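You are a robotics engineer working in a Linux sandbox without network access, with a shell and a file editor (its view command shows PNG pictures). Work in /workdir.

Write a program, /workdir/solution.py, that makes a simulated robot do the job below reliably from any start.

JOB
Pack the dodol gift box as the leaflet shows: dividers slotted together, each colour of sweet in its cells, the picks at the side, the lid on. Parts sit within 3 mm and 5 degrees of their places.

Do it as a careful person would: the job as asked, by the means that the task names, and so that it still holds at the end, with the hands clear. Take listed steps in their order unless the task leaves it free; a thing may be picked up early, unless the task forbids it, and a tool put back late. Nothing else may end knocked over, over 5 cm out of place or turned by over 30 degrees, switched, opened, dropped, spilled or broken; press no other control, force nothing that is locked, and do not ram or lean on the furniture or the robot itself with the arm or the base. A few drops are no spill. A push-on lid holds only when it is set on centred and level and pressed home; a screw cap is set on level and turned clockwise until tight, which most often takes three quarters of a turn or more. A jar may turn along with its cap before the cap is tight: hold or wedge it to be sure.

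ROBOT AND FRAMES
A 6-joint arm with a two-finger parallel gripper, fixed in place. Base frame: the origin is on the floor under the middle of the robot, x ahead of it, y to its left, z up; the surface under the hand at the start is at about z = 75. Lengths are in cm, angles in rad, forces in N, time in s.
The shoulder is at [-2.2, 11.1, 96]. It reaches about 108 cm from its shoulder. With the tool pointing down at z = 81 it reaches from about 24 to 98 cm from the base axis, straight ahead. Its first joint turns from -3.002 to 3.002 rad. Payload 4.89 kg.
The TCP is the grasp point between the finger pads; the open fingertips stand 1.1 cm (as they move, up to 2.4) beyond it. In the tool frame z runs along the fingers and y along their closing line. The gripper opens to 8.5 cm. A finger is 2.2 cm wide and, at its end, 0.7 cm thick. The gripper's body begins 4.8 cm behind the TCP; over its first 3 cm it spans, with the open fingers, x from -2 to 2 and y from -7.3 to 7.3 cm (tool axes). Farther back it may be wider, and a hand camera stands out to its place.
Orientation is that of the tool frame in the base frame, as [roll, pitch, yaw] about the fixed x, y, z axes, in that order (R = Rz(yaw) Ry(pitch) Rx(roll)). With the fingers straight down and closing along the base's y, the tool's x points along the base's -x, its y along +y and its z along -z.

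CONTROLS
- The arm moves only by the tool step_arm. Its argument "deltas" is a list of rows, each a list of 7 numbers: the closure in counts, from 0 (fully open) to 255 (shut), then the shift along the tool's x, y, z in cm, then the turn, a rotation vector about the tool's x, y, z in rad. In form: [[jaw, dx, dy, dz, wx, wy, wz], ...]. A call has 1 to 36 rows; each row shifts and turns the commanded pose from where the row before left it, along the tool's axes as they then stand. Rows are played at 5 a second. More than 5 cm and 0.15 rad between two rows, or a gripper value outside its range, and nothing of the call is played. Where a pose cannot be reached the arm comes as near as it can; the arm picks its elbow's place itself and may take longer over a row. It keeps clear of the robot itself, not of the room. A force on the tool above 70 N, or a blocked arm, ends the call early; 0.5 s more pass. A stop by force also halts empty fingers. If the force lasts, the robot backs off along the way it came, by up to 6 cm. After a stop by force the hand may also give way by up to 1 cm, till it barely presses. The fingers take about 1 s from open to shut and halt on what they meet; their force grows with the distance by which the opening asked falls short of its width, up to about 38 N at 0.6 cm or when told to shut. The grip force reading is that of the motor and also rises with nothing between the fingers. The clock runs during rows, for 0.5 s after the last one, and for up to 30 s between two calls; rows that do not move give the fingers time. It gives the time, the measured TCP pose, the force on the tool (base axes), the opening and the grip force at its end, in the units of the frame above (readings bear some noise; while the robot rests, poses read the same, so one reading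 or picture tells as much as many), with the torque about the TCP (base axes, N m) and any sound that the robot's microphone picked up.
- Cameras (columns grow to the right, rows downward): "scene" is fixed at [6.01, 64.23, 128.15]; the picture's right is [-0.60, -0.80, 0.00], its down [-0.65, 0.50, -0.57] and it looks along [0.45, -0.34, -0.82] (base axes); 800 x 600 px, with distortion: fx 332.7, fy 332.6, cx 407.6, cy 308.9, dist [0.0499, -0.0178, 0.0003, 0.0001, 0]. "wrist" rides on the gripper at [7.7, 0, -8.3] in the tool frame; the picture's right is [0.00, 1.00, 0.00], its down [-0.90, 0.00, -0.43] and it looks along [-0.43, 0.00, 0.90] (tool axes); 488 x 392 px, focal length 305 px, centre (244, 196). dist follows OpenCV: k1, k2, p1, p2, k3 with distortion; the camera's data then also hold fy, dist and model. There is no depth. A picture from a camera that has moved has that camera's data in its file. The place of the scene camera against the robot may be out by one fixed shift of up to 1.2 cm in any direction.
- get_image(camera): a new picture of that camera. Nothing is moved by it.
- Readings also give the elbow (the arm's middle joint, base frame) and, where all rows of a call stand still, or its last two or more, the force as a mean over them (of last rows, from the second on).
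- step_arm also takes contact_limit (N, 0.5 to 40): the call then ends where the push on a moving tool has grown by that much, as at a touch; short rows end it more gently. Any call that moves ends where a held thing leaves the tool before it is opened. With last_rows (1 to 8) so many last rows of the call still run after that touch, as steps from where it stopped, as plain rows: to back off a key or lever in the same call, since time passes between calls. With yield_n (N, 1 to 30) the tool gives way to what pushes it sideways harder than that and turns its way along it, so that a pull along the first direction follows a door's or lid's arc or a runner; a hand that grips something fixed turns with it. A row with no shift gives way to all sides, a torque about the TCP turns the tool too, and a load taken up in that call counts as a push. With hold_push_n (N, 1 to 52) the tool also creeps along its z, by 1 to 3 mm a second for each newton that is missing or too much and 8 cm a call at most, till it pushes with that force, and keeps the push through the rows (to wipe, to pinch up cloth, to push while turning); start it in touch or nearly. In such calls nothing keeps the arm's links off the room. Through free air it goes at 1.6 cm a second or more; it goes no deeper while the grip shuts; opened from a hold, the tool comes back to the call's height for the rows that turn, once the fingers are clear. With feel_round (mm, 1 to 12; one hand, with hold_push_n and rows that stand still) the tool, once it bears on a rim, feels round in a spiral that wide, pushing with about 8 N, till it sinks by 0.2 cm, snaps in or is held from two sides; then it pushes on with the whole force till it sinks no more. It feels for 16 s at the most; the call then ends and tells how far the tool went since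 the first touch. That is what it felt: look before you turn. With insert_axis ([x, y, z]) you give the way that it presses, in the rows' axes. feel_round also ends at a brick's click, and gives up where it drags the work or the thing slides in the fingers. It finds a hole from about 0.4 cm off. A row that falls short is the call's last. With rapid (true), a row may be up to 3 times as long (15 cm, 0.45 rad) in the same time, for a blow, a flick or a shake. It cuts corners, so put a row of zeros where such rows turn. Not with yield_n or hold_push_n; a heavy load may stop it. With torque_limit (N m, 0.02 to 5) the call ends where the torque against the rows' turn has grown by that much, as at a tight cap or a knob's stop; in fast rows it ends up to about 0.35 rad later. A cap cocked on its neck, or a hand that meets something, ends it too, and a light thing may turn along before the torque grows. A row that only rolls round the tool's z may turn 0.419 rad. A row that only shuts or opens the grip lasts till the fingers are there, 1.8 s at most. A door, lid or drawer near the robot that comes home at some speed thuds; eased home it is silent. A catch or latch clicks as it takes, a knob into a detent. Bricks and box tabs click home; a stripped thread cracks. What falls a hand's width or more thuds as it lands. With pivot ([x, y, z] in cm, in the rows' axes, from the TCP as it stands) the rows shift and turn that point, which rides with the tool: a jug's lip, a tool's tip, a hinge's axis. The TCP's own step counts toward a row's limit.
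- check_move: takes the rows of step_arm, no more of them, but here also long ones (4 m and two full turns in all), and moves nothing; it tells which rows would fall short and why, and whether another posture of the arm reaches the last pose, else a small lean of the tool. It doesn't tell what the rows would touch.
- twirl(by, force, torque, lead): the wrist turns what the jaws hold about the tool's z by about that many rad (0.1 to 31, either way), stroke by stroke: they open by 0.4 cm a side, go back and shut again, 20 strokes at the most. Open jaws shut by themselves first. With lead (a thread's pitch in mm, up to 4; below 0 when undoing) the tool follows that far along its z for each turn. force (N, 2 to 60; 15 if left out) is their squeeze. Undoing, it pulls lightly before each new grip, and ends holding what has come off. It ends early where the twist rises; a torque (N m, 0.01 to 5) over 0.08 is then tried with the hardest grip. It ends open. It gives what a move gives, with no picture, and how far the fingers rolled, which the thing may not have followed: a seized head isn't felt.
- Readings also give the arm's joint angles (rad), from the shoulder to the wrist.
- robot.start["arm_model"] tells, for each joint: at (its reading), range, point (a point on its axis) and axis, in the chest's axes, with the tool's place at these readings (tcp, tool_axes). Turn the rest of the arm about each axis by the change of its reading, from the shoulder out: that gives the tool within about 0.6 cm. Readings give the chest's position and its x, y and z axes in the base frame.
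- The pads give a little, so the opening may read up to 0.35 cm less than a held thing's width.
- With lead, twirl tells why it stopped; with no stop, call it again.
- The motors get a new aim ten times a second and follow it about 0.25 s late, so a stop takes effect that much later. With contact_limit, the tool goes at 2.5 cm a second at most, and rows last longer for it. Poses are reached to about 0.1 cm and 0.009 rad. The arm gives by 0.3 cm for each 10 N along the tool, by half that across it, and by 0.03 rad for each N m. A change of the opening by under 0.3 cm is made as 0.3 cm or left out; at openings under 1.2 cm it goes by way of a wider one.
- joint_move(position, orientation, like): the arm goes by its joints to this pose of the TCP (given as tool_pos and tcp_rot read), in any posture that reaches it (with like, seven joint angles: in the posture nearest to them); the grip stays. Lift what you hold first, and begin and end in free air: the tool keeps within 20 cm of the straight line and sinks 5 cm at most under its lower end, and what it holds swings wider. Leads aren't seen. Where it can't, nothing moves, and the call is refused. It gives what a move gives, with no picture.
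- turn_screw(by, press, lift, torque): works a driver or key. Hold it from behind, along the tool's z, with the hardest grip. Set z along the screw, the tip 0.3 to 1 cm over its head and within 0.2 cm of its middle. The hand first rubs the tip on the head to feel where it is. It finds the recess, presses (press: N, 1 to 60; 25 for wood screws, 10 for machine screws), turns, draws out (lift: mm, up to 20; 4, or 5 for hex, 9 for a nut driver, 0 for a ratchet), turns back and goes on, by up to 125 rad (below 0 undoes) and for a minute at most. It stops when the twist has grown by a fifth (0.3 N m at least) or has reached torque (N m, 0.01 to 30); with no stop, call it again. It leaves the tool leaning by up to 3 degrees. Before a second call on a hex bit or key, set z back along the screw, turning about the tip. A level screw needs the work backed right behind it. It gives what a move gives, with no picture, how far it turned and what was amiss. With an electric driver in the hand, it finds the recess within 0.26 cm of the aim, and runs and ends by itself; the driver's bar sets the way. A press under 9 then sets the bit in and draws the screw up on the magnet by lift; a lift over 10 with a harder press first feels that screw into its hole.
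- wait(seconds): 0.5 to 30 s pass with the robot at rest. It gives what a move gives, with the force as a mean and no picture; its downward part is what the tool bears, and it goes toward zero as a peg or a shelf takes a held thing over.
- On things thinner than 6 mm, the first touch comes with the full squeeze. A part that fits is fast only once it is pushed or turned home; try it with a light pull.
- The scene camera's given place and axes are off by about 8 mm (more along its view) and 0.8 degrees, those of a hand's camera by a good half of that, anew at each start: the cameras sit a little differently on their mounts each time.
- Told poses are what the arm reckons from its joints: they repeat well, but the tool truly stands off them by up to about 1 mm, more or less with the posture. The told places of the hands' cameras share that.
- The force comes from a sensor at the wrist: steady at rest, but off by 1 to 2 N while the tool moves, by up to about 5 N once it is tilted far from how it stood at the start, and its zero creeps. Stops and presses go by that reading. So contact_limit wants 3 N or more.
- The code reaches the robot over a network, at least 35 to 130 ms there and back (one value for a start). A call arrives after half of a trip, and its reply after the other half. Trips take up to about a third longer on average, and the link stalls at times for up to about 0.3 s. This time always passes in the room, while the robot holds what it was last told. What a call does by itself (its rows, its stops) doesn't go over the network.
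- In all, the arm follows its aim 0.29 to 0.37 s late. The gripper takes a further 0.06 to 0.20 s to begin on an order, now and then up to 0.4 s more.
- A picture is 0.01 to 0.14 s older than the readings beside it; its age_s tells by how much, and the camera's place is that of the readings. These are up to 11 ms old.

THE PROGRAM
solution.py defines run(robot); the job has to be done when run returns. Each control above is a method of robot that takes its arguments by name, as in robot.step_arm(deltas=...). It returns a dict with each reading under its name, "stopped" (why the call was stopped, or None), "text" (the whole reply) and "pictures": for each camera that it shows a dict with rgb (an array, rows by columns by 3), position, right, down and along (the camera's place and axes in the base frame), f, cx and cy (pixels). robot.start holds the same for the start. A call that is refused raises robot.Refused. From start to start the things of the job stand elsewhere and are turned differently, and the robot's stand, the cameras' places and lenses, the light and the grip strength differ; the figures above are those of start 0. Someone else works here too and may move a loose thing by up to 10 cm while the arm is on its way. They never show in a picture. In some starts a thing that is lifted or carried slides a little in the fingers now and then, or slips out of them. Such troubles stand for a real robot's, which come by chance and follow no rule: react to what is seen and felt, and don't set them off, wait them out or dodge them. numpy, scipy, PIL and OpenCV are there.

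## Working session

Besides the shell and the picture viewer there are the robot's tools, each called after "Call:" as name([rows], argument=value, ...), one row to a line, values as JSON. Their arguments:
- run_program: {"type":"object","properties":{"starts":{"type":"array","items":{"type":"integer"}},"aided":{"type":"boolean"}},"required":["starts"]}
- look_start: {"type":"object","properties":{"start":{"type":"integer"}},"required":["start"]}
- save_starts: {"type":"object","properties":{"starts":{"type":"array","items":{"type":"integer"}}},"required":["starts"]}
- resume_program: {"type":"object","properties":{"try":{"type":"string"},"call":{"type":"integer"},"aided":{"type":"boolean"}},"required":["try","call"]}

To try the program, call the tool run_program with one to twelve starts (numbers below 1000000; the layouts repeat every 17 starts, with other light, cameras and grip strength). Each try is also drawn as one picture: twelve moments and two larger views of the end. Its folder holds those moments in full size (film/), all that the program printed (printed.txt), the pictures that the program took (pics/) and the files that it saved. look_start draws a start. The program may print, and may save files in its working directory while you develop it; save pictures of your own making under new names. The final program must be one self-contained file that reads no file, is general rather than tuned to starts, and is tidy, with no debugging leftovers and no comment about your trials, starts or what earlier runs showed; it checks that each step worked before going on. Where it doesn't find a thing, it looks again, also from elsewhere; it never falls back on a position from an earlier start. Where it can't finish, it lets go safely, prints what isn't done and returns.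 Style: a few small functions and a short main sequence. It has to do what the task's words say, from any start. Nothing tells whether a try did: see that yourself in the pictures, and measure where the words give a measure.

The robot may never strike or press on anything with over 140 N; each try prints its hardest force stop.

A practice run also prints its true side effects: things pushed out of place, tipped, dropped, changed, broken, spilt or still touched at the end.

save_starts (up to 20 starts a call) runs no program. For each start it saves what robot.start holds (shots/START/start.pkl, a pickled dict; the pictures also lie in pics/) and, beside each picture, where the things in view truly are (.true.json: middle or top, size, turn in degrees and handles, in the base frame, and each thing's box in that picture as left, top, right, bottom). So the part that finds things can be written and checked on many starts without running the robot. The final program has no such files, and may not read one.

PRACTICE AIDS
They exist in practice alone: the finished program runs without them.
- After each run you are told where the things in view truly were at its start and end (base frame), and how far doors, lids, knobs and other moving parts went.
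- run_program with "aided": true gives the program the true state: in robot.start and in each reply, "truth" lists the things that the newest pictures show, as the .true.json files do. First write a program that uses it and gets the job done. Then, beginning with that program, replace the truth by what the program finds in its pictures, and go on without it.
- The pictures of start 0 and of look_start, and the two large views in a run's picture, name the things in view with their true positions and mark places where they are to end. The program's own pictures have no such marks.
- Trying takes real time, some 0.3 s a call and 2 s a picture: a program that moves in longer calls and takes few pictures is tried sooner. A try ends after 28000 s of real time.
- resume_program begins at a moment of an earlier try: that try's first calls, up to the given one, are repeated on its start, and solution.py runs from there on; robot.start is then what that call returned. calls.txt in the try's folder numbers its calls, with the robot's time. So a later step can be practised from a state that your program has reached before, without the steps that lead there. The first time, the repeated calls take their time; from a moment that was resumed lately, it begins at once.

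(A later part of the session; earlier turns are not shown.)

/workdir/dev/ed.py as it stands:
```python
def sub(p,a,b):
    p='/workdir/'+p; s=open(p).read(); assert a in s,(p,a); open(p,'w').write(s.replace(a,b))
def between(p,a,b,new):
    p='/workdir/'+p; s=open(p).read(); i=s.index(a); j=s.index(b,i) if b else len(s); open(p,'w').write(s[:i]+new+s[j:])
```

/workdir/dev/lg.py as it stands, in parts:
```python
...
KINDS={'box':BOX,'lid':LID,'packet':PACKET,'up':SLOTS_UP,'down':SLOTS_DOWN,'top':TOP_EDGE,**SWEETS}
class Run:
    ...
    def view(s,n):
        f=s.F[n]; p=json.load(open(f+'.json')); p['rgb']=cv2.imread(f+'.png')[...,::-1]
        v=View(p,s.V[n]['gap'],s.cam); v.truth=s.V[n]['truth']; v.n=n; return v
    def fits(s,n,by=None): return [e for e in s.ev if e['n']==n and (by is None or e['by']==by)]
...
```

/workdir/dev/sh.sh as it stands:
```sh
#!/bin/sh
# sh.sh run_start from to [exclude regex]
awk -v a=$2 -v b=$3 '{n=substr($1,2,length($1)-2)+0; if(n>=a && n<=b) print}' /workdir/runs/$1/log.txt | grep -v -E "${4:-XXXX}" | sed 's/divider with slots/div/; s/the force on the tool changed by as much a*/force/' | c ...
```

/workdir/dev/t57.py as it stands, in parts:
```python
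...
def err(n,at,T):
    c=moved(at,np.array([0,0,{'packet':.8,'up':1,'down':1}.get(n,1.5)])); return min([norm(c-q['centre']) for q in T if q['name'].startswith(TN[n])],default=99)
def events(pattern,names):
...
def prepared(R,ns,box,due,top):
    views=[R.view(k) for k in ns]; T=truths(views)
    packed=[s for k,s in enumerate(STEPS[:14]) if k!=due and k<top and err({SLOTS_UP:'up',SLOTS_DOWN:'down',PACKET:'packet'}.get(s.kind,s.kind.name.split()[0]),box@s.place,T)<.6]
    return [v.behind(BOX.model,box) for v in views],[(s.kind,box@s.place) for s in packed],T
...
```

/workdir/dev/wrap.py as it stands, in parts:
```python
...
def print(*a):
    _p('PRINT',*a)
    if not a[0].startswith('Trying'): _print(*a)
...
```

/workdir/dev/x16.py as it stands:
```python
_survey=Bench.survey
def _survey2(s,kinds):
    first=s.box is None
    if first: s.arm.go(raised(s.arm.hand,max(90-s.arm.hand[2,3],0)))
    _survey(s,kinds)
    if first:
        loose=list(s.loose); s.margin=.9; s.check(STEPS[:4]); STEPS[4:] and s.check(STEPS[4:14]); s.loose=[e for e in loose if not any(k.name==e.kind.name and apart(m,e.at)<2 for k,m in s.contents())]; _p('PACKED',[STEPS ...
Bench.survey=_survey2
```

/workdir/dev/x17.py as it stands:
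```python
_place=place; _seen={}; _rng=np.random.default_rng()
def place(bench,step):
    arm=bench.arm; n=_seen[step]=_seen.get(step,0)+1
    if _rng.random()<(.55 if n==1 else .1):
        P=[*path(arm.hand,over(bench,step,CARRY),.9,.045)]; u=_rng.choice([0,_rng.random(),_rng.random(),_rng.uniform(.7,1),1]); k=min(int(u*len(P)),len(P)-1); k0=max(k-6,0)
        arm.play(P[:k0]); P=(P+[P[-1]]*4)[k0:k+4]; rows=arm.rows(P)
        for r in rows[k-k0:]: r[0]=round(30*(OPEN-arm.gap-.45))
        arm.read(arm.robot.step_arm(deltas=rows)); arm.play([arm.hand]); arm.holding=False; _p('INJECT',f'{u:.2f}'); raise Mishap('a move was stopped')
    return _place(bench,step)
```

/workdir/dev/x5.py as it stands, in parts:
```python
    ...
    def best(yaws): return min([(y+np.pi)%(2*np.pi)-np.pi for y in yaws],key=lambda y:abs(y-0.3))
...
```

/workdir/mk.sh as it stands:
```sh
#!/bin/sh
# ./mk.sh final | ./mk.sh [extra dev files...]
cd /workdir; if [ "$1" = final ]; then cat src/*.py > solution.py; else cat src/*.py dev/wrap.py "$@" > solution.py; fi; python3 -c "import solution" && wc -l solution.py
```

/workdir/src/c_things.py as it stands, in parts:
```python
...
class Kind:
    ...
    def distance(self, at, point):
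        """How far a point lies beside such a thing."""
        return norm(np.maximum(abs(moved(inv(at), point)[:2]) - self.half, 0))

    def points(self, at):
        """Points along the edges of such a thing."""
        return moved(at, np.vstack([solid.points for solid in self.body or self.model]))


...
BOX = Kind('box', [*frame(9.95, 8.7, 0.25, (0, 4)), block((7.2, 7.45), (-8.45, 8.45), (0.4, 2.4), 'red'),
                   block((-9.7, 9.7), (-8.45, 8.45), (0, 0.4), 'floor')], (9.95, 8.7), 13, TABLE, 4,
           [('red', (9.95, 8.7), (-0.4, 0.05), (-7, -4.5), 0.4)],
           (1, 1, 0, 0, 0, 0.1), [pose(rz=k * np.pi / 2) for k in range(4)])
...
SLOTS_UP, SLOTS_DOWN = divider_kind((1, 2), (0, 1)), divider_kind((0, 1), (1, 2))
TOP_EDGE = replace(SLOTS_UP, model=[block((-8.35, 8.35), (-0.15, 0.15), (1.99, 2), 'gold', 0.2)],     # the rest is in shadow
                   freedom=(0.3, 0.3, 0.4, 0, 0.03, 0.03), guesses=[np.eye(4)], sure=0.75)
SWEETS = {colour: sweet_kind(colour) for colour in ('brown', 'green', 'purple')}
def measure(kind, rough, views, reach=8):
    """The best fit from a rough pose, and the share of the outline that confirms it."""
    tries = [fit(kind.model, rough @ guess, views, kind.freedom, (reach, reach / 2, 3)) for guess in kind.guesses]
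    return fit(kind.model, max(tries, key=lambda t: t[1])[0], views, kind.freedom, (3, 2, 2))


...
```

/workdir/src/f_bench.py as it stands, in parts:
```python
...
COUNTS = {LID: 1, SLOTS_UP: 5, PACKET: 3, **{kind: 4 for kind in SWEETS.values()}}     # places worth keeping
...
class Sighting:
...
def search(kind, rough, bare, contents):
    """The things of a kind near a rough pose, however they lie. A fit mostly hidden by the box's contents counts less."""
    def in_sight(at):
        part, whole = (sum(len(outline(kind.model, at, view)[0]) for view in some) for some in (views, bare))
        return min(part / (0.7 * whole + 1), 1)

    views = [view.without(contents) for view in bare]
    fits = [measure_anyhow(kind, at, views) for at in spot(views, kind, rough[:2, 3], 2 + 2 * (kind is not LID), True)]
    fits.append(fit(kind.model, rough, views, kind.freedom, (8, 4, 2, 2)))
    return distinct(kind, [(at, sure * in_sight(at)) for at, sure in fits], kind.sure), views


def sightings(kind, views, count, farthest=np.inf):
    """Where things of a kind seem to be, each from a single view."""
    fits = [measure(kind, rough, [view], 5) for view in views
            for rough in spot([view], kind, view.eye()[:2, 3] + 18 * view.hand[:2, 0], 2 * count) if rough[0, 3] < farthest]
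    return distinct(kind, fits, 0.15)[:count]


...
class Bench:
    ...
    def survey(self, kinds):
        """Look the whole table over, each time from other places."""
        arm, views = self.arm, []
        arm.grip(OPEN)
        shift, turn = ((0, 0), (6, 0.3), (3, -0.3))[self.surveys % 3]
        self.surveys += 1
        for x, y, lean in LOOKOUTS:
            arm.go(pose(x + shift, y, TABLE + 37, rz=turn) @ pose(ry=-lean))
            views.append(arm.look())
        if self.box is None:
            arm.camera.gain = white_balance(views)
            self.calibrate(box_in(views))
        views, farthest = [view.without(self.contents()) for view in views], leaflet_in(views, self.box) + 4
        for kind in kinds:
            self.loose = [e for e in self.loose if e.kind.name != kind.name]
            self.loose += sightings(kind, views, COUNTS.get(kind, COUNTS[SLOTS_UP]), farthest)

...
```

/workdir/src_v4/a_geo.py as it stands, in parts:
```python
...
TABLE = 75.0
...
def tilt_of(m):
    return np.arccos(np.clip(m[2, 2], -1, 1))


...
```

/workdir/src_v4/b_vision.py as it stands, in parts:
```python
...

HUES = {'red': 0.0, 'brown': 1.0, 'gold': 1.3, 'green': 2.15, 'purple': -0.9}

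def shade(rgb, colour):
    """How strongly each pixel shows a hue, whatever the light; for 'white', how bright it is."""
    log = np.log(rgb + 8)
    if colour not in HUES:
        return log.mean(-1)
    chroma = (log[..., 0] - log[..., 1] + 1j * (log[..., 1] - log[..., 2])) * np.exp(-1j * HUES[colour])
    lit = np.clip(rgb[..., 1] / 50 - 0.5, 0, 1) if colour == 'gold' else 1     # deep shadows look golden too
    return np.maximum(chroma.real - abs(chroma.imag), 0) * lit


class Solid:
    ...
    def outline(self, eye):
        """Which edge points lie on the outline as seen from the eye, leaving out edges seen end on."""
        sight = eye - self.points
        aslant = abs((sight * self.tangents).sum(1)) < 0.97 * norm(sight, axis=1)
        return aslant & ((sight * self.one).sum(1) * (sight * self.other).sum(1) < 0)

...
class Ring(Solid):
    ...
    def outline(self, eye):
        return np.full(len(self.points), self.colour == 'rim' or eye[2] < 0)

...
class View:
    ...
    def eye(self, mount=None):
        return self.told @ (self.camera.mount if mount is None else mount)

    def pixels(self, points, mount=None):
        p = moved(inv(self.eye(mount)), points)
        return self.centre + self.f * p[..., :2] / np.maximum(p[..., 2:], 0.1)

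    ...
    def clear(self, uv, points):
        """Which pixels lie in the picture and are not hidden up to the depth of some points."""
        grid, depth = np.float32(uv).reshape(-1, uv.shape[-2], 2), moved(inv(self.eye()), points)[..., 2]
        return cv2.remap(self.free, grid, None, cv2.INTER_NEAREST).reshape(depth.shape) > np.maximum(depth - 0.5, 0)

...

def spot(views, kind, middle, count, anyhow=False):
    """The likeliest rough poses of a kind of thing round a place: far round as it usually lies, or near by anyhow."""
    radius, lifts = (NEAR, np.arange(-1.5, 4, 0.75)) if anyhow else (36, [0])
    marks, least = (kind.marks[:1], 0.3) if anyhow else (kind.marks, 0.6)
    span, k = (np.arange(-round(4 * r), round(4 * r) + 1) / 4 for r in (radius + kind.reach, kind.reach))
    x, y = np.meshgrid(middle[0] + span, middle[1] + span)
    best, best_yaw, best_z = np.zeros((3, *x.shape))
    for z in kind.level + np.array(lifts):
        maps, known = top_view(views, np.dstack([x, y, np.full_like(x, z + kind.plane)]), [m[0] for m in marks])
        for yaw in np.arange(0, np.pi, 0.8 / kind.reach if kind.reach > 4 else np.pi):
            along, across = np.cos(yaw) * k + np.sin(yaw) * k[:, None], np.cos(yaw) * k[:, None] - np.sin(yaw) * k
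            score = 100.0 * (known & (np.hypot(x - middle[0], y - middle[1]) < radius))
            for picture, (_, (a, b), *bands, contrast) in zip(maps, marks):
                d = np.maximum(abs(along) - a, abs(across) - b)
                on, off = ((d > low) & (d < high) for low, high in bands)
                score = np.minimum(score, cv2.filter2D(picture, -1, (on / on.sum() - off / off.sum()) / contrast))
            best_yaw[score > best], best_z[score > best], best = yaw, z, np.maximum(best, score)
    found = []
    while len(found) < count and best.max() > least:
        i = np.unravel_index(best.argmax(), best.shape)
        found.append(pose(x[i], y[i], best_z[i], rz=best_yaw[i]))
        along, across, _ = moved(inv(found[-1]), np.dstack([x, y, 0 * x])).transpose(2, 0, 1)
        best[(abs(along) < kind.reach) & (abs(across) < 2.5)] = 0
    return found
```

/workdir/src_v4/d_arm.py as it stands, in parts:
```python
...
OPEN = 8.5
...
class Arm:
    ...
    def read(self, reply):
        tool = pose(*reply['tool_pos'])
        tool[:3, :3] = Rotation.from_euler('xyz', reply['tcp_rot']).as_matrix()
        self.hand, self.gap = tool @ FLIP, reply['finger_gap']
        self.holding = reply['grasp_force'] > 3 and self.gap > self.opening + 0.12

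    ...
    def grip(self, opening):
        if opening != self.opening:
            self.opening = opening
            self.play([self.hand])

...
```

```bash
cd /workdir && PYTHONPATH=dev python3 - <<'E'
from ed import *
sub('src/b_vision.py',"""'gold': 1.3, 'green'""","""'gold': 1.3, 'gold edge': 1.3, 'green'""")
sub('src/b_vision.py','''    lit = np.clip(rgb[..., 1] / 50 - 0.5, 0, 1) if colour == 'gold' else 1     # deep shadows look golden too
    return np.maximum(chroma.real - abs(chroma.imag), 0) * lit
''','''    lit = np.clip(rgb[..., 1] / 50 - 0.5, 0, 1) if 'gold' in colour else 1     # deep shadows look golden too
    most = 0.5 if colour == 'gold' else np.inf      # the crease beside a bright edge is not to pass for an outline
    return np.clip((chroma.real - abs(chroma.imag)) * lit, 0, most)
''')
sub('src/c_things.py',"""(1.99, 2), 'gold', 0.2)],     # the rest is in shadow""","""(1.99, 2), 'gold edge', 0.2)],    # the rest is in shadow""")
E
cd dev && cat > t61.py <<'E'
from t57 import *
import collections
part=int(sys.argv[1]); cnt=collections.Counter(); k=0
for R,n,name,lead,sure,ns,box,due,top in events('039_*,04[23]_*',('brown','green','purple')):
    key=(R.d,name,sure==0,bool(R.fits(n,'examine')),BOX.distance(box,lead[:3,3])<.5); cnt[key]+=1
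    if key[-1] or cnt[key]>(12 if not key[3] else 3 if sure==0 else 1) or name!='brown' and sure and key[3]: continue
    k+=1
    if k%2!=part: continue
    views,contents,T=prepared(R,ns,box,due,top); kind=KINDS[name]; s0=kind.sure
    kind.sure=.2; found,_=search(kind,lead,views,contents); kind.sure=s0
    for e in found: print(R.d[-12:],n,name,round(e.sure,2),round(err(name,e.at,T),2),round(np.degrees(tilt_of(e.at))),round(kind.points(e.at)[:,2].min()-75,2),int(BOX.distance(box,e.at[:3,3])<.5),e.at[:2,3].round(1).tolist(),flush=True)
E
for p in 0 1; do OMP_NUM_THREADS=1 timeout 560 python3 t61.py $p > t61_$p.txt 2>&1 & done; wait; wc -l t61_?.txt; echo TRUE low; cat t61_?.txt | awk '$5<0.7' | sort -k4,4n | head -14; echo FALSE high; cat t61_?.txt | awk '$5>=0.7 && $5<90' | sort -k4,4nr | head -24
```

```text
  102 t61_0.txt
  101 t61_1.txt
  203 total
TRUE low
043_start230 301 brown 0.41 0.11 90 0.02 0 [35.3, 14.4]
039_start122 695 green 0.45 0.23 74 0.25 0 [57.8, 8.2]
043_start225 554 brown 0.54 0.27 71 0.58 0 [51.6, 25.9]
039_start122 454 brown 0.56 0.13 3 -0.15 0 [57.8, 5.3]
039_start119 295 brown 0.57 0.13 1 0.74 0 [51.8, -9.6]
039_start119 382 brown 0.58 0.19 1 0.74 0 [64.2, 50.7]
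039_start122 298 brown 0.58 0.12 1 0.77 0 [61.5, -12.1]
039_start122 275 brown 0.59 0.14 2 0.71 0 [61.0, -12.3]
039_start122 602 green 0.59 0.18 0 0.77 0 [70.4, 26.1]
043_start232 251 brown 0.59 0.14 2 0.73 0 [50.9, -7.7]
043_start232 679 purple 0.6 0.13 2 -0.08 0 [41.6, 12.3]
039_start119 468 brown 0.61 0.13 1 0.79 0 [73.7, 52.1]
043_start232 376 brown 0.61 0.19 1 0.77 0 [65.8, 32.4]
043_start232 655 purple 0.61 0.11 2 -0.05 0 [40.3, 12.0]
FALSE high
039_start133 719 green 0.45 5.84 106 3.66 1 [46.7, 13.2]
042_start206 329 brown 0.43 2.68 151 2.47 1 [59.1, 20.6]
039_start122 719 green 0.39 5.43 90 3.5 1 [68.4, 5.7]
039_start132 645 green 0.37 9.83 143 4.48 1 [49.5, 19.2]
039_start122 298 brown 0.34 14.23 64 0.67 0 [74.3, -12.4]
043_start230 250 brown 0.34 12.57 81 0.64 0 [62.9, -5.6]
043_start230 478 brown 0.34 34.0 70 0.48 0 [64.6, -17.5]
043_start230 549 brown 0.34 69.4 108 0.59 0 [53.3, 88.4]
039_start132 252 brown 0.33 12.84 49 1.8 0 [63.4, -4.8]
039_start134 388 brown 0.33 11.59 35 1.65 0 [46.1, 19.9]
042_start203 386 brown 0.33 10.96 92 0.43 0 [90.5, 41.9]
043_start230 608 brown 0.33 34.19 70 0.45 0 [64.6, -17.7]
042_start206 329 brown 0.32 7.95 99 5.15 0 [56.4, 18.4]
042_start207 298 brown 0.32 2.55 179 1.62 0 [80.3, 50.1]
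043_start230 549 brown 0.32 75.92 66 0.12 0 [54.0, 94.3]
043_start230 576 brown 0.32 22.99 82 0.25 0 [64.5, -7.9]
043_start230 487 brown 0.31 22.97 79 0.51 0 [64.3, -7.9]
043_start230 549 brown 0.31 72.2 66 0.36 0 [53.9, 90.6]
039_start133 194 brown 0.3 10.35 142 2.18 1 [56.9, 10.6]
039_start134 363 brown 0.3 6.77 126 0.06 0 [65.1, 35.3]
043_start230 428 brown 0.3 32.18 70 1.05 0 [64.4, -15.7]
043_start230 617 brown 0.3 23.07 89 0.4 0 [65.9, -8.0]
039_start122 695 green 0.29 5.44 22 3.28 1 [69.4, 5.5]
042_start203 386 brown 0.29 9.03 68 0.54 0 [88.8, 48.9]
```

```bash
cd /workdir/dev && cat > t62.py <<'E'
from lg import *
import lib,inspect
G=lib.__dict__
src=open('/workdir/src/b_vision.py').read(); src=src[src.index('def spot'):].replace('(kind.marks, 0.6)','(kind.marks, 0.2)').replace("rz=best_yaw[i]))","rz=best_yaw[i])); SC.append(best[i])")
G['SC']=SC=[]; exec(src,G)
R=Run('043_start230'); S=[n for n,v in R.V.items() if v['by']=='survey']; kind=SWEETS['brown']
for k in range(6,24,6):
    for n in S[k:k+6]:
        v=R.view(n); SC.clear(); sp=G['spot']([v],kind,v.eye()[:2,3]+18*v.hand[:2,0],40)
        for j,r in enumerate(sp):
            if norm(r[:2,3]-(33.9,14))<3: at,s=measure(kind,r,[v],5); print(n,'rank',j,'of',len(sp),'score',round(SC[j],2),'sure',round(s,2),at[:3,3],'px',v.pixels(r[:3,3]).round())
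E
OMP_NUM_THREADS=1 python3 t62.py
```

```text
402 rank 9 of 40 score 0.7 sure 0.19 [34.202 13.671 75.671] px [222.  56.]
404 rank 10 of 40 score 0.72 sure 0.23 [34.285 13.563 76.011] px [421. 127.]
404 rank 24 of 40 score 0.39 sure 0.2 [35.004 15.458 75.574] px [437. 130.]
450 rank 20 of 40 score 0.39 sure 0.19 [33.59  15.916 75.778] px [ 19. 164.]
452 rank 18 of 40 score 0.57 sure 0.19 [34.383 14.212 75.699] px [206.  97.]
454 rank 9 of 40 score 0.73 sure 0.24 [34.42  14.174 75.64 ] px [435.  27.]
493 rank 9 of 40 score 0.72 sure 0.21 [34.034 14.405 75.671] px [211. 112.]
495 rank 9 of 40 score 0.66 sure 0.27 [34.376 13.46  75.975] px [423. 114.]
495 rank 14 of 40 score 0.45 sure 0.19 [34.523 15.241 75.513] px [441. 110.]
```

```bash
cd /workdir && ls shots | head -40 | tr '\n' ' '; cat layouts.txt | head -30 | cut -c1-220; grep -h "examine" runs/039*/log.txt runs/04*/log.txt | grep -E "\]: $" | awk '{print $5}' | awk -F, '$2<-22||$2>62||$1<30{print $1","$2}' | sort | uniq -c | sort -k2 | head -40
```

```text
0 1 10 11 12 13 14 15 16 2 3 4 5 6 7 8 9 == 0 [40.59, 42.01, 99.45] [3.14, 0.0, -3.14] [  6.01  64.23 128.15] [ 0.453  -0.3442 -0.8224] 332.7 [ 0.0499 -0.0178  0.0003  0.0001  0.    ] (600, 800, 3) 305.1 (392, 488, 3) [-0.0, 0.0, 96.01]
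    red gift box           [61.3, 11.0, 77.0] [19.9, 17.4, 4.0] -87.0 0 
    slotted card divider   [46.5, 43.7, 76.8] [16.7, 0.3, 2.0] -90.0 0 
    slotted card divider   [50.5, 43.7, 76.8] [16.7, 0.3, 2.0] -90.0 0 
    slotted card divider   [54.5, 43.7, 76.8] [16.7, 0.3, 2.0] -90.0 180 
    slotted card divider   [58.5, 43.7, 76.8] [16.7, 0.3, 2.0] -90.0 180 
    brown soursop sweet    [73.6, 52.1, 77.3] [3.8, 3.8, 3.0] -19.0 0 
    brown soursop sweet    [64.0, 52.2, 77.3] [3.8, 3.8, 3.0] 51.0 0 
    brown soursop sweet    [51.7, -9.7, 77.3] [3.8, 3.8, 3.0] -90.0 0 
    green pandan sweet     [72.0, 39.4, 77.3] [3.8, 3.8, 3.0] 148.0 0 
    green pandan sweet     [66.1, 45.5, 77.3] [3.8, 3.8, 3.0] -10.0 0 
    green pandan sweet     [39.5, -18.3, 76.5] [3.8, 3.8, 3.0] 147.0 0 
    purple yam sweet       [70.2, 26.3, 76.5] [3.8, 3.8, 3.0] -41.0 0 
    purple yam sweet       [64.0, 35.2, 77.3] [3.8, 3.8, 3.0] 145.0 0 
    purple yam sweet       [46.5, -28.3, 77.3] [3.8, 3.8, 3.0] 148.0 0 
    bamboo pick packet     [37.3, -1.8, 75.8] [13.0, 1.6, 1.6] -132.0 0 
    window lid             [66.7, -15.0, 77.9] [20.7, 18.2, 4.3] -90.0 0 
== 1 [26.03, 57.22, 106.14] [-3.142, 0.0, -3.142] [ 40.48  64.   144.05] [ 0.2174 -0.4458 -0.8683] 370.1 [ 0.0499 -0.0178  0.0003  0.0001  0.    ] (600, 800, 3) 305.1 (392, 488, 3) [-0.01, 0.01, 96.02]
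    red gift box           [60.8, 13.2, 77.0] [19.9, 17.4, 4.0] -173.0 0 
    slotted card divider   [47.5, 44.2, 76.8] [16.7, 0.3, 2.0] -91.0 0 
    slotted card divider   [51.5, 44.1, 76.8] [16.7, 0.3, 2.0] -91.0 0 
    slotted card divider   [55.5, 44.0, 76.8] [16.7, 0.3, 2.0] -91.0 180 
    slotted card divider   [59.5, 43.9, 76.8] [16.7, 0.3, 2.0] -91.0 180 
    brown soursop sweet    [74.3, 54.4, 77.3] [3.8, 3.8, 3.0] 58.0 0 
    brown soursop sweet    [67.0, 58.6, 76.9] [3.8, 3.8, 3.0] -64.0 17 
    brown soursop sweet    [53.1, -5.5, 77.3] [3.8, 3.8, 3.0] -112.0 0 
    green pandan sweet     [71.5, 41.7, 77.3] [3.8, 3.8, 3.0] -29.0 0 
    green pandan sweet     [64.3, 48.2, 77.3] [3.8, 3.8, 3.0] 123.0 0 
    green pandan sweet     [43.7, -17.1, 77.3] [3.8, 3.8, 3.0] -172.0 0 
    purple yam sweet       [73.5, 33.3, 77.3] [3.8, 3.8, 3.0] -130.0 0 
      1 41.1,81.5
      1 41.8,83.9
      1 56.9,87.9
      1 64.7,-25.8
      1 65.6,-25.6
      2 65.7,-25.4
      1 66.1,-22.8
      1 66.1,-23.0
      1 66.2,-25.3
      2 66.2,-25.7
      1 75.8,-23.6
```

```bash
cd /workdir && python3 - <<'E'
import re
L=open('layouts.txt').read().split('== ')[1:]
for b in L:
    rows=[(l[4:27].strip(),eval(re.search(r'\[.*?\]',l)[0])) for l in b.split('\n')[1:] if '[' in l]
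    box=[r[1] for r in rows if r[0].startswith('red')]
    if not box: continue
    box=box[0]; ys=[r[1][1] for r in rows]; xs=[r[1][0] for r in rows]
    print(b.split()[0],'box',box[:2],'y',min(ys),max(ys),'dy %.0f %.0f'%(min(ys)-box[1],max(ys)-box[1]),'x',min(xs),max(xs))
E
```

```text
0 box [61.3, 11.0] y -28.3 52.2 dy -39 41 x 37.3 73.6
1 box [60.8, 13.2] y -28.8 58.6 dy -42 45 x 42.9 74.3
2 box [68.0, 15.9] y -25.8 52.2 dy -42 36 x 45.4 87.8
3 box [75.8, 5.9] y -31.3 51.4 dy -37 46 x 51.0 84.7
4 box [72.7, 26.4] y -15.7 71.7 dy -42 45 x 51.3 84.0
5 box [53.3, 20.2] y -16.6 60.7 dy -37 40 x 38.0 72.4
6 box [74.3, 27.0] y -15.5 69.9 dy -42 43 x 40.7 80.8
7 box [70.4, 28.9] y -14.3 69.5 dy -43 41 x 47.5 84.3
8 box [67.4, 19.1] y -24.4 63.0 dy -44 44 x 43.2 79.2
9 box [63.8, 13.7] y -31.0 53.3 dy -45 40 x 42.6 72.8
10 box [66.9, 11.8] y -32.5 49.1 dy -44 37 x 41.3 78.3
11 box [59.0, 12.2] y -30.6 58.2 dy -43 46 x 38.0 73.9
12 box [60.8, 22.0] y -18.4 63.7 dy -40 42 x 40.7 78.3
13 box [59.5, 15.7] y -25.2 52.1 dy -41 36 x 44.2 75.2
14 box [59.4, 17.9] y -13.5 67.0 dy -31 49 x 37.0 71.9
16 box [74.6, 12.3] y -29.1 58.0 dy -41 46 x 52.9 88.7
```

```bash
cd /workdir && PYTHONPATH=dev python3 - <<'E'
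from ed import *
p='src/f_bench.py'
sub(p,'''def sightings(kind, views, count, farthest=np.inf):
    """Where things of a kind seem to be, each from a single view."""
    fits = [measure(kind, rough, [view], 5) for view in views
            for rough in spot([view], kind, view.eye()[:2, 3] + 18 * view.hand[:2, 0], 2 * count) if rough[0, 3] < farthest]
''','''def sightings(kind, views, count, within=lambda at: True):
    """Where things of a kind seem to be, each from a single view."""
    fits = [measure(kind, rough, [view], 5) for view in views
            for rough in spot([view], kind, view.eye()[:2, 3] + 18 * view.hand[:2, 0], 2 * count) if within(rough)]
''')
sub(p,'''        """Look the whole table over, each time from other places."""
        arm, views = self.arm, []
        arm.grip(OPEN)
        shift, turn = ((0, 0), (6, 0.3), (3, -0.3))[self.surveys % 3]
        self.surveys += 1
''','''        """Look the whole table over, each time from other places and noting fainter signs."""
        def on_table(at):
            return at[0, 3] < farthest and -52 < at[1, 3] - self.box[1, 3] < 60

        arm, views, more = self.arm, [], int(np.clip(2 * self.surveys - 2, 0, 6))
        arm.grip(OPEN)
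        shift, turn = ((0, 0), (6, 0.3), (3, -0.3))[self.surveys % 3]
        self.surveys += 1
''')
sub(p,"COUNTS.get(kind, COUNTS[SLOTS_UP]), farthest)","COUNTS.get(kind, COUNTS[SLOTS_UP]) + more, on_table)")
sub(p,'''    def in_sight(at):
        part, whole = (sum(len(outline(kind.model, at, view)[0]) for view in some) for some in (views, bare))
        return min(part / (0.7 * whole + 1), 1)

''','''    def in_sight(at):
        part, whole = (sum(len(outline(kind.model, at, view)[0]) for view in some) for some in (views, bare))
        return min(part / (0.7 * whole + 1), 1)

    def grounded(at):       # a sweet may look much like the table, so it speaks for it that it rests exactly on it
        return 0.08 * (kind in SWEETS.values() and abs(kind.points(at)[:, 2].min() - TABLE) < 0.27)

''')
sub(p,"[(at, sure * in_sight(at)) for at, sure in fits]","[(at, sure * in_sight(at) + grounded(at)) for at, sure in fits]")
E
./mk.sh dev/x16.py && awk 'length>128' src/*.py; sed -n 1,12p runs/043_start225/calls.txt | cut -c1-150; grep -n -E "^ *(367|370|373) " runs/043_start225/calls.txt | cut -c1-150; grep -n "^ *29[58] " runs/043_start230/calls.txt | cut -c1-120
```

```text
1413 solution.py
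TOP_EDGE = replace(SLOTS_UP, model=[block((-8.35, 8.35), (-0.15, 0.15), (1.99, 2), 'gold edge', 0.2)],    # the rest is in shadow
1 2.5 s step_arm
2 2.6 s get_image
3 5.9 s step_arm
4 6.0 s get_image
5 9.3 s step_arm
6 9.3 s get_image
7 12.3 s step_arm
8 12.3 s get_image
9 15.7 s step_arm
10 15.7 s get_image
11 19.1 s step_arm
12 19.1 s get_image
367:367 766.0 s get_image
370:370 769.1 s get_image
373:373 772.1 s get_image
295:295 635.9 s get_image
298:298 639.1 s get_image
```

```bash
cd /workdir && PYTHONPATH=dev python3 - <<'E'
from ed import *
sub('src/c_things.py',"""'gold edge', 0.2)],    # the rest is in shadow""","""'gold edge', 0.2)],     # the rest is shaded""")
E
./mk.sh dev/x16.py && awk 'length>128' src/*.py
```

```text
1413 solution.py
```

Call:
resume_program(try="043_start225", call=373, aided=true)

```text
start 225: the program ran to its end; ended at 2175 s after 831 calls; force stops 0; side effects: none; picture: runs/044_start225/film.png
truly, at the start (base frame, cm): red gift box middle [72.7, 26.3, 77.0], turned 27.0 degrees; slotted card divider middle [56.5, 58.7, 76.8], turned -90.0 degrees; slotted card divider middle [60.5, 58.7, 76.8], turned -90.0 degrees; slotted card divider middle [64.5, 58.7, 76.8], turned -90.0 degrees; slotted card divider middle [68.5, 58.7, 76.8], turned -90.0 degrees; brown soursop sweet middle [82.1, 66.1, 77.3], turned 89.0 degrees; brown soursop sweet middle [73.8, 71.7, 77.3], turned 97.0 degrees; brown soursop sweet middle [59.6, 8.8, 77.3], turned -102.0 degrees; green pandan sweet middle [82.4, 57.2, 77.3], turned -87.0 degrees; green pandan sweet middle [74.0, 58.7, 77.3], turned 98.0 degrees; green pandan sweet middle [60.4, -2.6, 77.3], turned -118.0 degrees; purple yam sweet middle [84.0,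 46.4, 77.3], turned -111.0 degrees; purple yam sweet middle [73.5, 42.8, 76.5], turned 9.0 degrees; purple yam sweet middle [53.4, -15.7, 77.1], turned -114.0 degrees; bamboo pick packet middle [51.3, -2.5, 76.3], turned 121.0 degrees; window lid middle [78.5, -10.1, 77.8], turned 159.0 degrees
truly, at the end (base frame, cm): red gift box middle [71.6, 27.0, 77.0], turned 28.0 degrees; slotted card divider middle [69.2, 29.0, 76.4], turned -152.0 degrees; slotted card divider middle [71.8, 24.0, 76.4], turned -152.0 degrees; slotted card divider middle [73.0, 27.8, 76.4], turned 118.0 degrees; slotted card divider middle [68.0, 25.1, 76.4], turned -62.0 degrees; brown soursop sweet middle [78.1, 24.0, 76.9], turned 149.0 degrees; brown soursop sweet middle [62.9, 28.8, 76.9], turned -92.0 degrees; brown soursop sweet middle [70.5, 26.3, 76.9], turned 150.0 degrees; green pandan sweet middle [68.1, 18.8, 76.9], turned -95.0 degrees; green pandan sweet middle [75.6, 29.0, 76.9], turned 28.0 degrees; green pandan sweet middle [67.9, 31.5, 76.9], turned 149.0 degrees; purple yam sweet middle [73.2, 21.4, 76.9], turned 150.0 degrees; purple yam sweet middle [65.6, 23.8, 76.9], turned -94.0 degrees; purple yam sweet middle [72.9, 34.1, 76.9], turned 27.0 degrees; bamboo pick packet middle [79.3, 31.0, 76.2], turned 118.0 degrees; window lid middle [71.6, 27.1, 79.5], turned -152.0 degrees
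The box is packed.
```

```bash
cd /workdir; sh dev/sh.sh 044_start225 40 170 | grep -v -E '  fit|PRINT|recover|  LOW|error' | cut -c1-175 | head -50
```

```text
[55] examine brown lead 73.9,71.7,0.8 y97 t0 0.76 [45, 49, 55]: 73.9,71.7,0.8 y97 t0 0.76 <err 0.12 0.04 -0.00 y97 t0>; 82.2,66.1,0.8 y87 t0 0.72 <err 0.13 0.02 -0.02 y89 t0>
[61] choose_grip CUP hand 73.5,71.4,3.4 y38 t16 open 4.87 held (-0.19 0.00 -2.67 | 8.5 14.7 59.6) room 3.82
[66] grip 3.10 gap 3.77 17.1N
[67] pick held (-0.23 -0.09 -2.77 | 8.4 14.4 59.3)
[67] stand_aside 
[72]   STOP stopped in row 10: force t 934.8 [44.33, 26.73, 77.77] F [1.3, -0.3, 0.2] T [0.01, 0.13, -0.02] gap 3.77
[75] lay at 44.5,26.2,0.0 y1 t0
[75] work_on ======= #4 brown t 938.6
[85] examine brown lead 44.5,26.2,0.0 y1 t0 0.00 [79, 82, 85]: 44.6,26.5,-0.0 y-0 t1 0.88 <err 0.12 0.08 -0.00 y0 t0>
[86] choose_grip usual hand 44.8,26.9,3.1 y75 t1 open 4.70 held (-0.45 0.00 -3.12 | 0.0 -0.0 45.0) room 7.56
[92] grip 3.30 gap 3.77 11.2N
[94] pick held (-0.50 -0.04 -2.97 | 1.8 -1.1 44.9)
[94] place 
[107]   STOP stopped in row 4: force t 987.9 [64.12, 28.5, 82.17] F [0.1, 0.2, 0.0] T [-0.04, -0.01, 0.01] gap 3.77
[107] feel short 2.60 z 7.17 F [0.1, 0.2, 0.0]
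[120]   STOP stopped in row 3: force t 1002.5 [63.78, 28.57, 82.25] F [0.4, -0.4, 0.4] T [0.04, 0.02, 0.02] gap 3.77
[120] feel short 2.66 z 7.25 F [0.4, -0.4, 0.4]
[133]   STOP stopped in row 4: force t 1016.4 [63.64, 28.66, 82.22] F [0.4, -0.5, 0.5] T [0.05, 0.02, 0.03] gap 3.77
[133] feel short 2.63 z 7.22 F [0.4, -0.5, 0.5]
[134] MISHAP in place the brown sweet did not go in
[135] stand_aside 
[139]   STOP stopped in row 10: force t 1030.8 [44.22, 26.73, 78.08] F [0.1, -0.1, -0.5] T [0.01, -0.02, 0.01] gap 3.77
[139] feel short 0.35 z 3.08 F [0.1, -0.1, -0.5]
[142] lay at 44.1,26.5,0.1 y76 t0
[142] work_on ======= #4 brown t 1034.5
[152] examine brown lead 63.5,28.6,0.4 y28 t0 0.00 [146, 149, 152]: 61.8,28.4,2.1 y-28 t77 0.67 <err 0.13 0.01 0.02 y-72 t76>
[153] choose_grip CUP hand 62.7,28.0,4.1 y41 t30 open 3.92 held (-0.17 0.00 -2.26 | -29.5 59.9 -46.7) room -0.26
[158]   STOP stopped in row 11: force t 1066.2 [63.06, 27.77, 80.0] F [-1.3, 1.6, 1.6] T [-0.2, -0.22, -0.03] gap 3.91
[158] feel short 0.94 z 5.00 F [-1.3, 1.6, 1.6]
[159]   STOP stopped in row 4: it sank and bears again, or is held from t t 1078.5 [62.58, 28.22, 79.77] F [-1.8, 1.7, 3.3] T [-0.18, -0.24, -0.05] gap 4.01
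[160] grip 3.10 gap 3.43 9.1N
[161] pick held (-0.15 -0.55 -2.86 | -30.8 59.8 -44.3)
[161] stand_aside 
[165]   STOP stopped in row 10: force t 1092.8 [48.33, 26.74, 79.22] F [-0.9, -1.1, -0.8] T [0.16, -0.18, 0.06] gap 3.43
[165] feel short 0.79 z 4.22 F [-0.9, -1.1, -0.8]
[168] lay at 49.6,26.9,1.6 y-27 t38
[168] work_on ======= #4 brown t 1096.6
```

Call:
resume_program(try="043_start230", call=301, aided=true)

```text
start 230: the program ran to its end; ended at 1896 s after 701 calls; force stops 0; side effects: none; picture: runs/045_start230/film.png
truly, at the start (base frame, cm): red gift box middle [63.8, 13.7, 77.0], turned -93.0 degrees; slotted card divider middle [46.5, 43.7, 76.8], turned -90.0 degrees; slotted card divider middle [50.5, 43.7, 76.8], turned -90.0 degrees; slotted card divider middle [54.5, 43.7, 76.8], turned -90.0 degrees; slotted card divider middle [58.5, 43.7, 76.8], turned -90.0 degrees; brown soursop sweet middle [72.8, 53.3, 77.3], turned -22.0 degrees; brown soursop sweet middle [62.4, 51.2, 77.3], turned 162.0 degrees; brown soursop sweet middle [51.4, -2.0, 77.1], turned 157.0 degrees; green pandan sweet middle [71.0, 43.7, 77.3], turned -43.0 degrees; green pandan sweet middle [64.0, 43.7, 77.3], turned 98.0 degrees; green pandan sweet middle [51.0, -16.2, 77.3], turned -121.0 degrees; purple yam sweet middle [67.9, 34.7, 77.3], turned 104.0 degrees; purple yam sweet middle [61.9, 27.9, 76.5], turned 11.0 degrees; purple yam sweet middle [45.0, -31.0, 76.9], turned 168.0 degrees; bamboo pick packet middle [42.6, -2.9, 76.4], turned 117.0 degrees; window lid middle [65.0, -16.2, 77.9], turned -90.0 degrees
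truly, at the end (base frame, cm): red gift box middle [63.9, 15.7, 77.0], turned -96.0 degrees; slotted card divider middle [66.8, 16.6, 76.4], turned -96.0 degrees; slotted card divider middle [61.2, 17.2, 76.4], turned -96.0 degrees; slotted card divider middle [63.7, 14.1, 76.4], turned 174.0 degrees; slotted card divider middle [64.3, 19.7, 76.4], turned 173.0 degrees; brown soursop sweet middle [64.0, 16.9, 76.9], turned -98.0 degrees; brown soursop sweet middle [70.3, 21.9, 76.9], turned 143.0 degrees; brown soursop sweet middle [57.7, 11.8, 76.9], turned -96.0 degrees; green pandan sweet middle [59.0, 23.1, 76.9], turned -96.0 degrees; green pandan sweet middle [63.4, 11.4, 76.9], turned 26.0 degrees; green pandan sweet middle [69.7, 16.2, 76.9], turned -96.0 degrees; purple yam sweet middle [58.3, 17.6, 76.9], turned 25.0 degrees; purple yam sweet middle [64.7, 22.7, 76.9], turned 25.0 degrees; purple yam sweet middle [69.0, 10.6, 76.9], turned -96.0 degrees; bamboo pick packet middle [63.1, 7.1, 76.2], turned 174.0 degrees; window lid middle [64.0, 15.6, 79.5], turned 84.0 degrees
The box is packed.
```

```bash
cd /workdir; sh dev/sh.sh 045_start230 40 330 | grep -E 'examine|survey|MISHAP|choose' | cut -c1-150 | head -30; ./mk.sh dev/x17.py
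```

```text
[48] examine brown lead 62.3,51.3,0.8 y41 t1 0.58 [42, 45, 48]: 72.7,53.4,0.8 y97 t1 0.63 <err 0.00 0.08 0.02 y-22 t0>; 62.3,51.3,0.8 y42 t0 0.57 <err
[49] choose_grip usual hand 62.0,50.9,3.9 y57 t0 open 4.70 held (0.45 0.00 -3.12 | -0.0 -0.0 -135.0) room 2.06
[85] examine brown lead 72.6,53.4,0.8 y98 t1 0.64 [79, 82, 85]: 72.6,53.4,0.8 y98 t0 0.64 <err -0.05 0.08 -0.02 y-22 t0>
[86] choose_grip usual hand 72.7,53.4,3.9 y68 t0 open 4.70 held (0.00 -0.00 -3.12 | 0.0 0.0 -90.0) room 6.32
[122] examine brown lead 58.5,12.4,0.6 y55 t23 0.44 [116, 119, 122]: 
[131] examine brown lead 66.4,-17.2,0.8 y31 t40 0.39 [125, 128, 131]: 
[143] survey lid 65,-16 0.89; up 65,-14 0.31; packet 42,-3 0.97; packet 60,12 0.68; packet 63,9 0.64; green 51,-16 0.64; green 64,44 0.59; green 71,44
[152] examine brown lead 35.1,13.3,1.1 y57 t18 0.27 [146, 149, 152]: 35.3,14.4,1.8 y103 t90 0.50 <err -0.07 0.06 -0.09 y-77 t90>
[161] examine brown lead 64.3,15.3,0.0 y-96 t0 0.00 [155, 158, 161]: 
[170] examine brown lead 65.4,-7.2,0.7 y68 t24 0.29 [164, 167, 170]: 
[179] examine brown lead 66.3,-16.8,0.7 y18 t30 0.35 [173, 176, 179]: 
[188] examine brown lead 35.3,14.4,1.8 y103 t90 0.41 [182, 185, 188]: 35.3,14.4,1.9 y98 t88 0.49 <err -0.08 0.06 0.07 y-77 t90>
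[189] choose_grip CUP hand 34.3,14.5,3.1 y16 t20 open 4.86 held (0.69 -0.00 -1.45 | -9.8 -74.8 12.8) room 7.40
[212] examine brown lead 35.4,14.9,0.8 y38 t13 0.00 [206, 209, 212]: 35.3,15.0,-0.1 y50 t1 0.68 <err -0.04 0.03 -0.07 y-69 t0>
[213] choose_grip usual hand 35.4,15.0,3.1 y20 t1 open 4.70 held (0.00 -0.00 -3.12 | 0.0 0.0 -90.0) room 6.92
[248] examine brown lead 58.1,11.3,0.4 y-96 t0 0.00 [242, 245, 248]: 58.1,11.3,0.4 y21 t1 0.62 <err -0.11 0.11 -0.05 y-98 t0>
[264] examine brown lead 58.1,11.3,0.4 y21 t0 0.00 [258, 261, 264]: 58.1,11.3,0.4 y26 t2 0.61 <err -0.02 0.11 -0.04 y-95 t0>
[273] examine green lead 51.0,-16.1,0.8 y-1 t1 0.57 [267, 270, 273]: 51.0,-16.1,0.8 y-1 t1 0.57 <err -0.07 0.07 -0.03 y-121 t0>
[274] choose_grip usual hand 50.9,-16.1,3.9 y-31 t1 open 4.70 held (0.00 -0.00 -3.12 | 0.0 0.0 -90.0) room 1.81
[312] examine green lead 70.0,15.8,0.4 y-96 t0 0.00 [306, 309, 312]: 70.1,15.7,0.3 y21 t1 0.66 <err 0.02 0.10 -0.07 y-98 t0>
[329] examine green lead 70.1,15.7,0.4 y21 t0 0.00 [323, 326, 329]: 70.1,15.7,0.4 y25 t1 0.64 <err -0.04 0.04 -0.04 y-95 t0>
1414 solution.py
```

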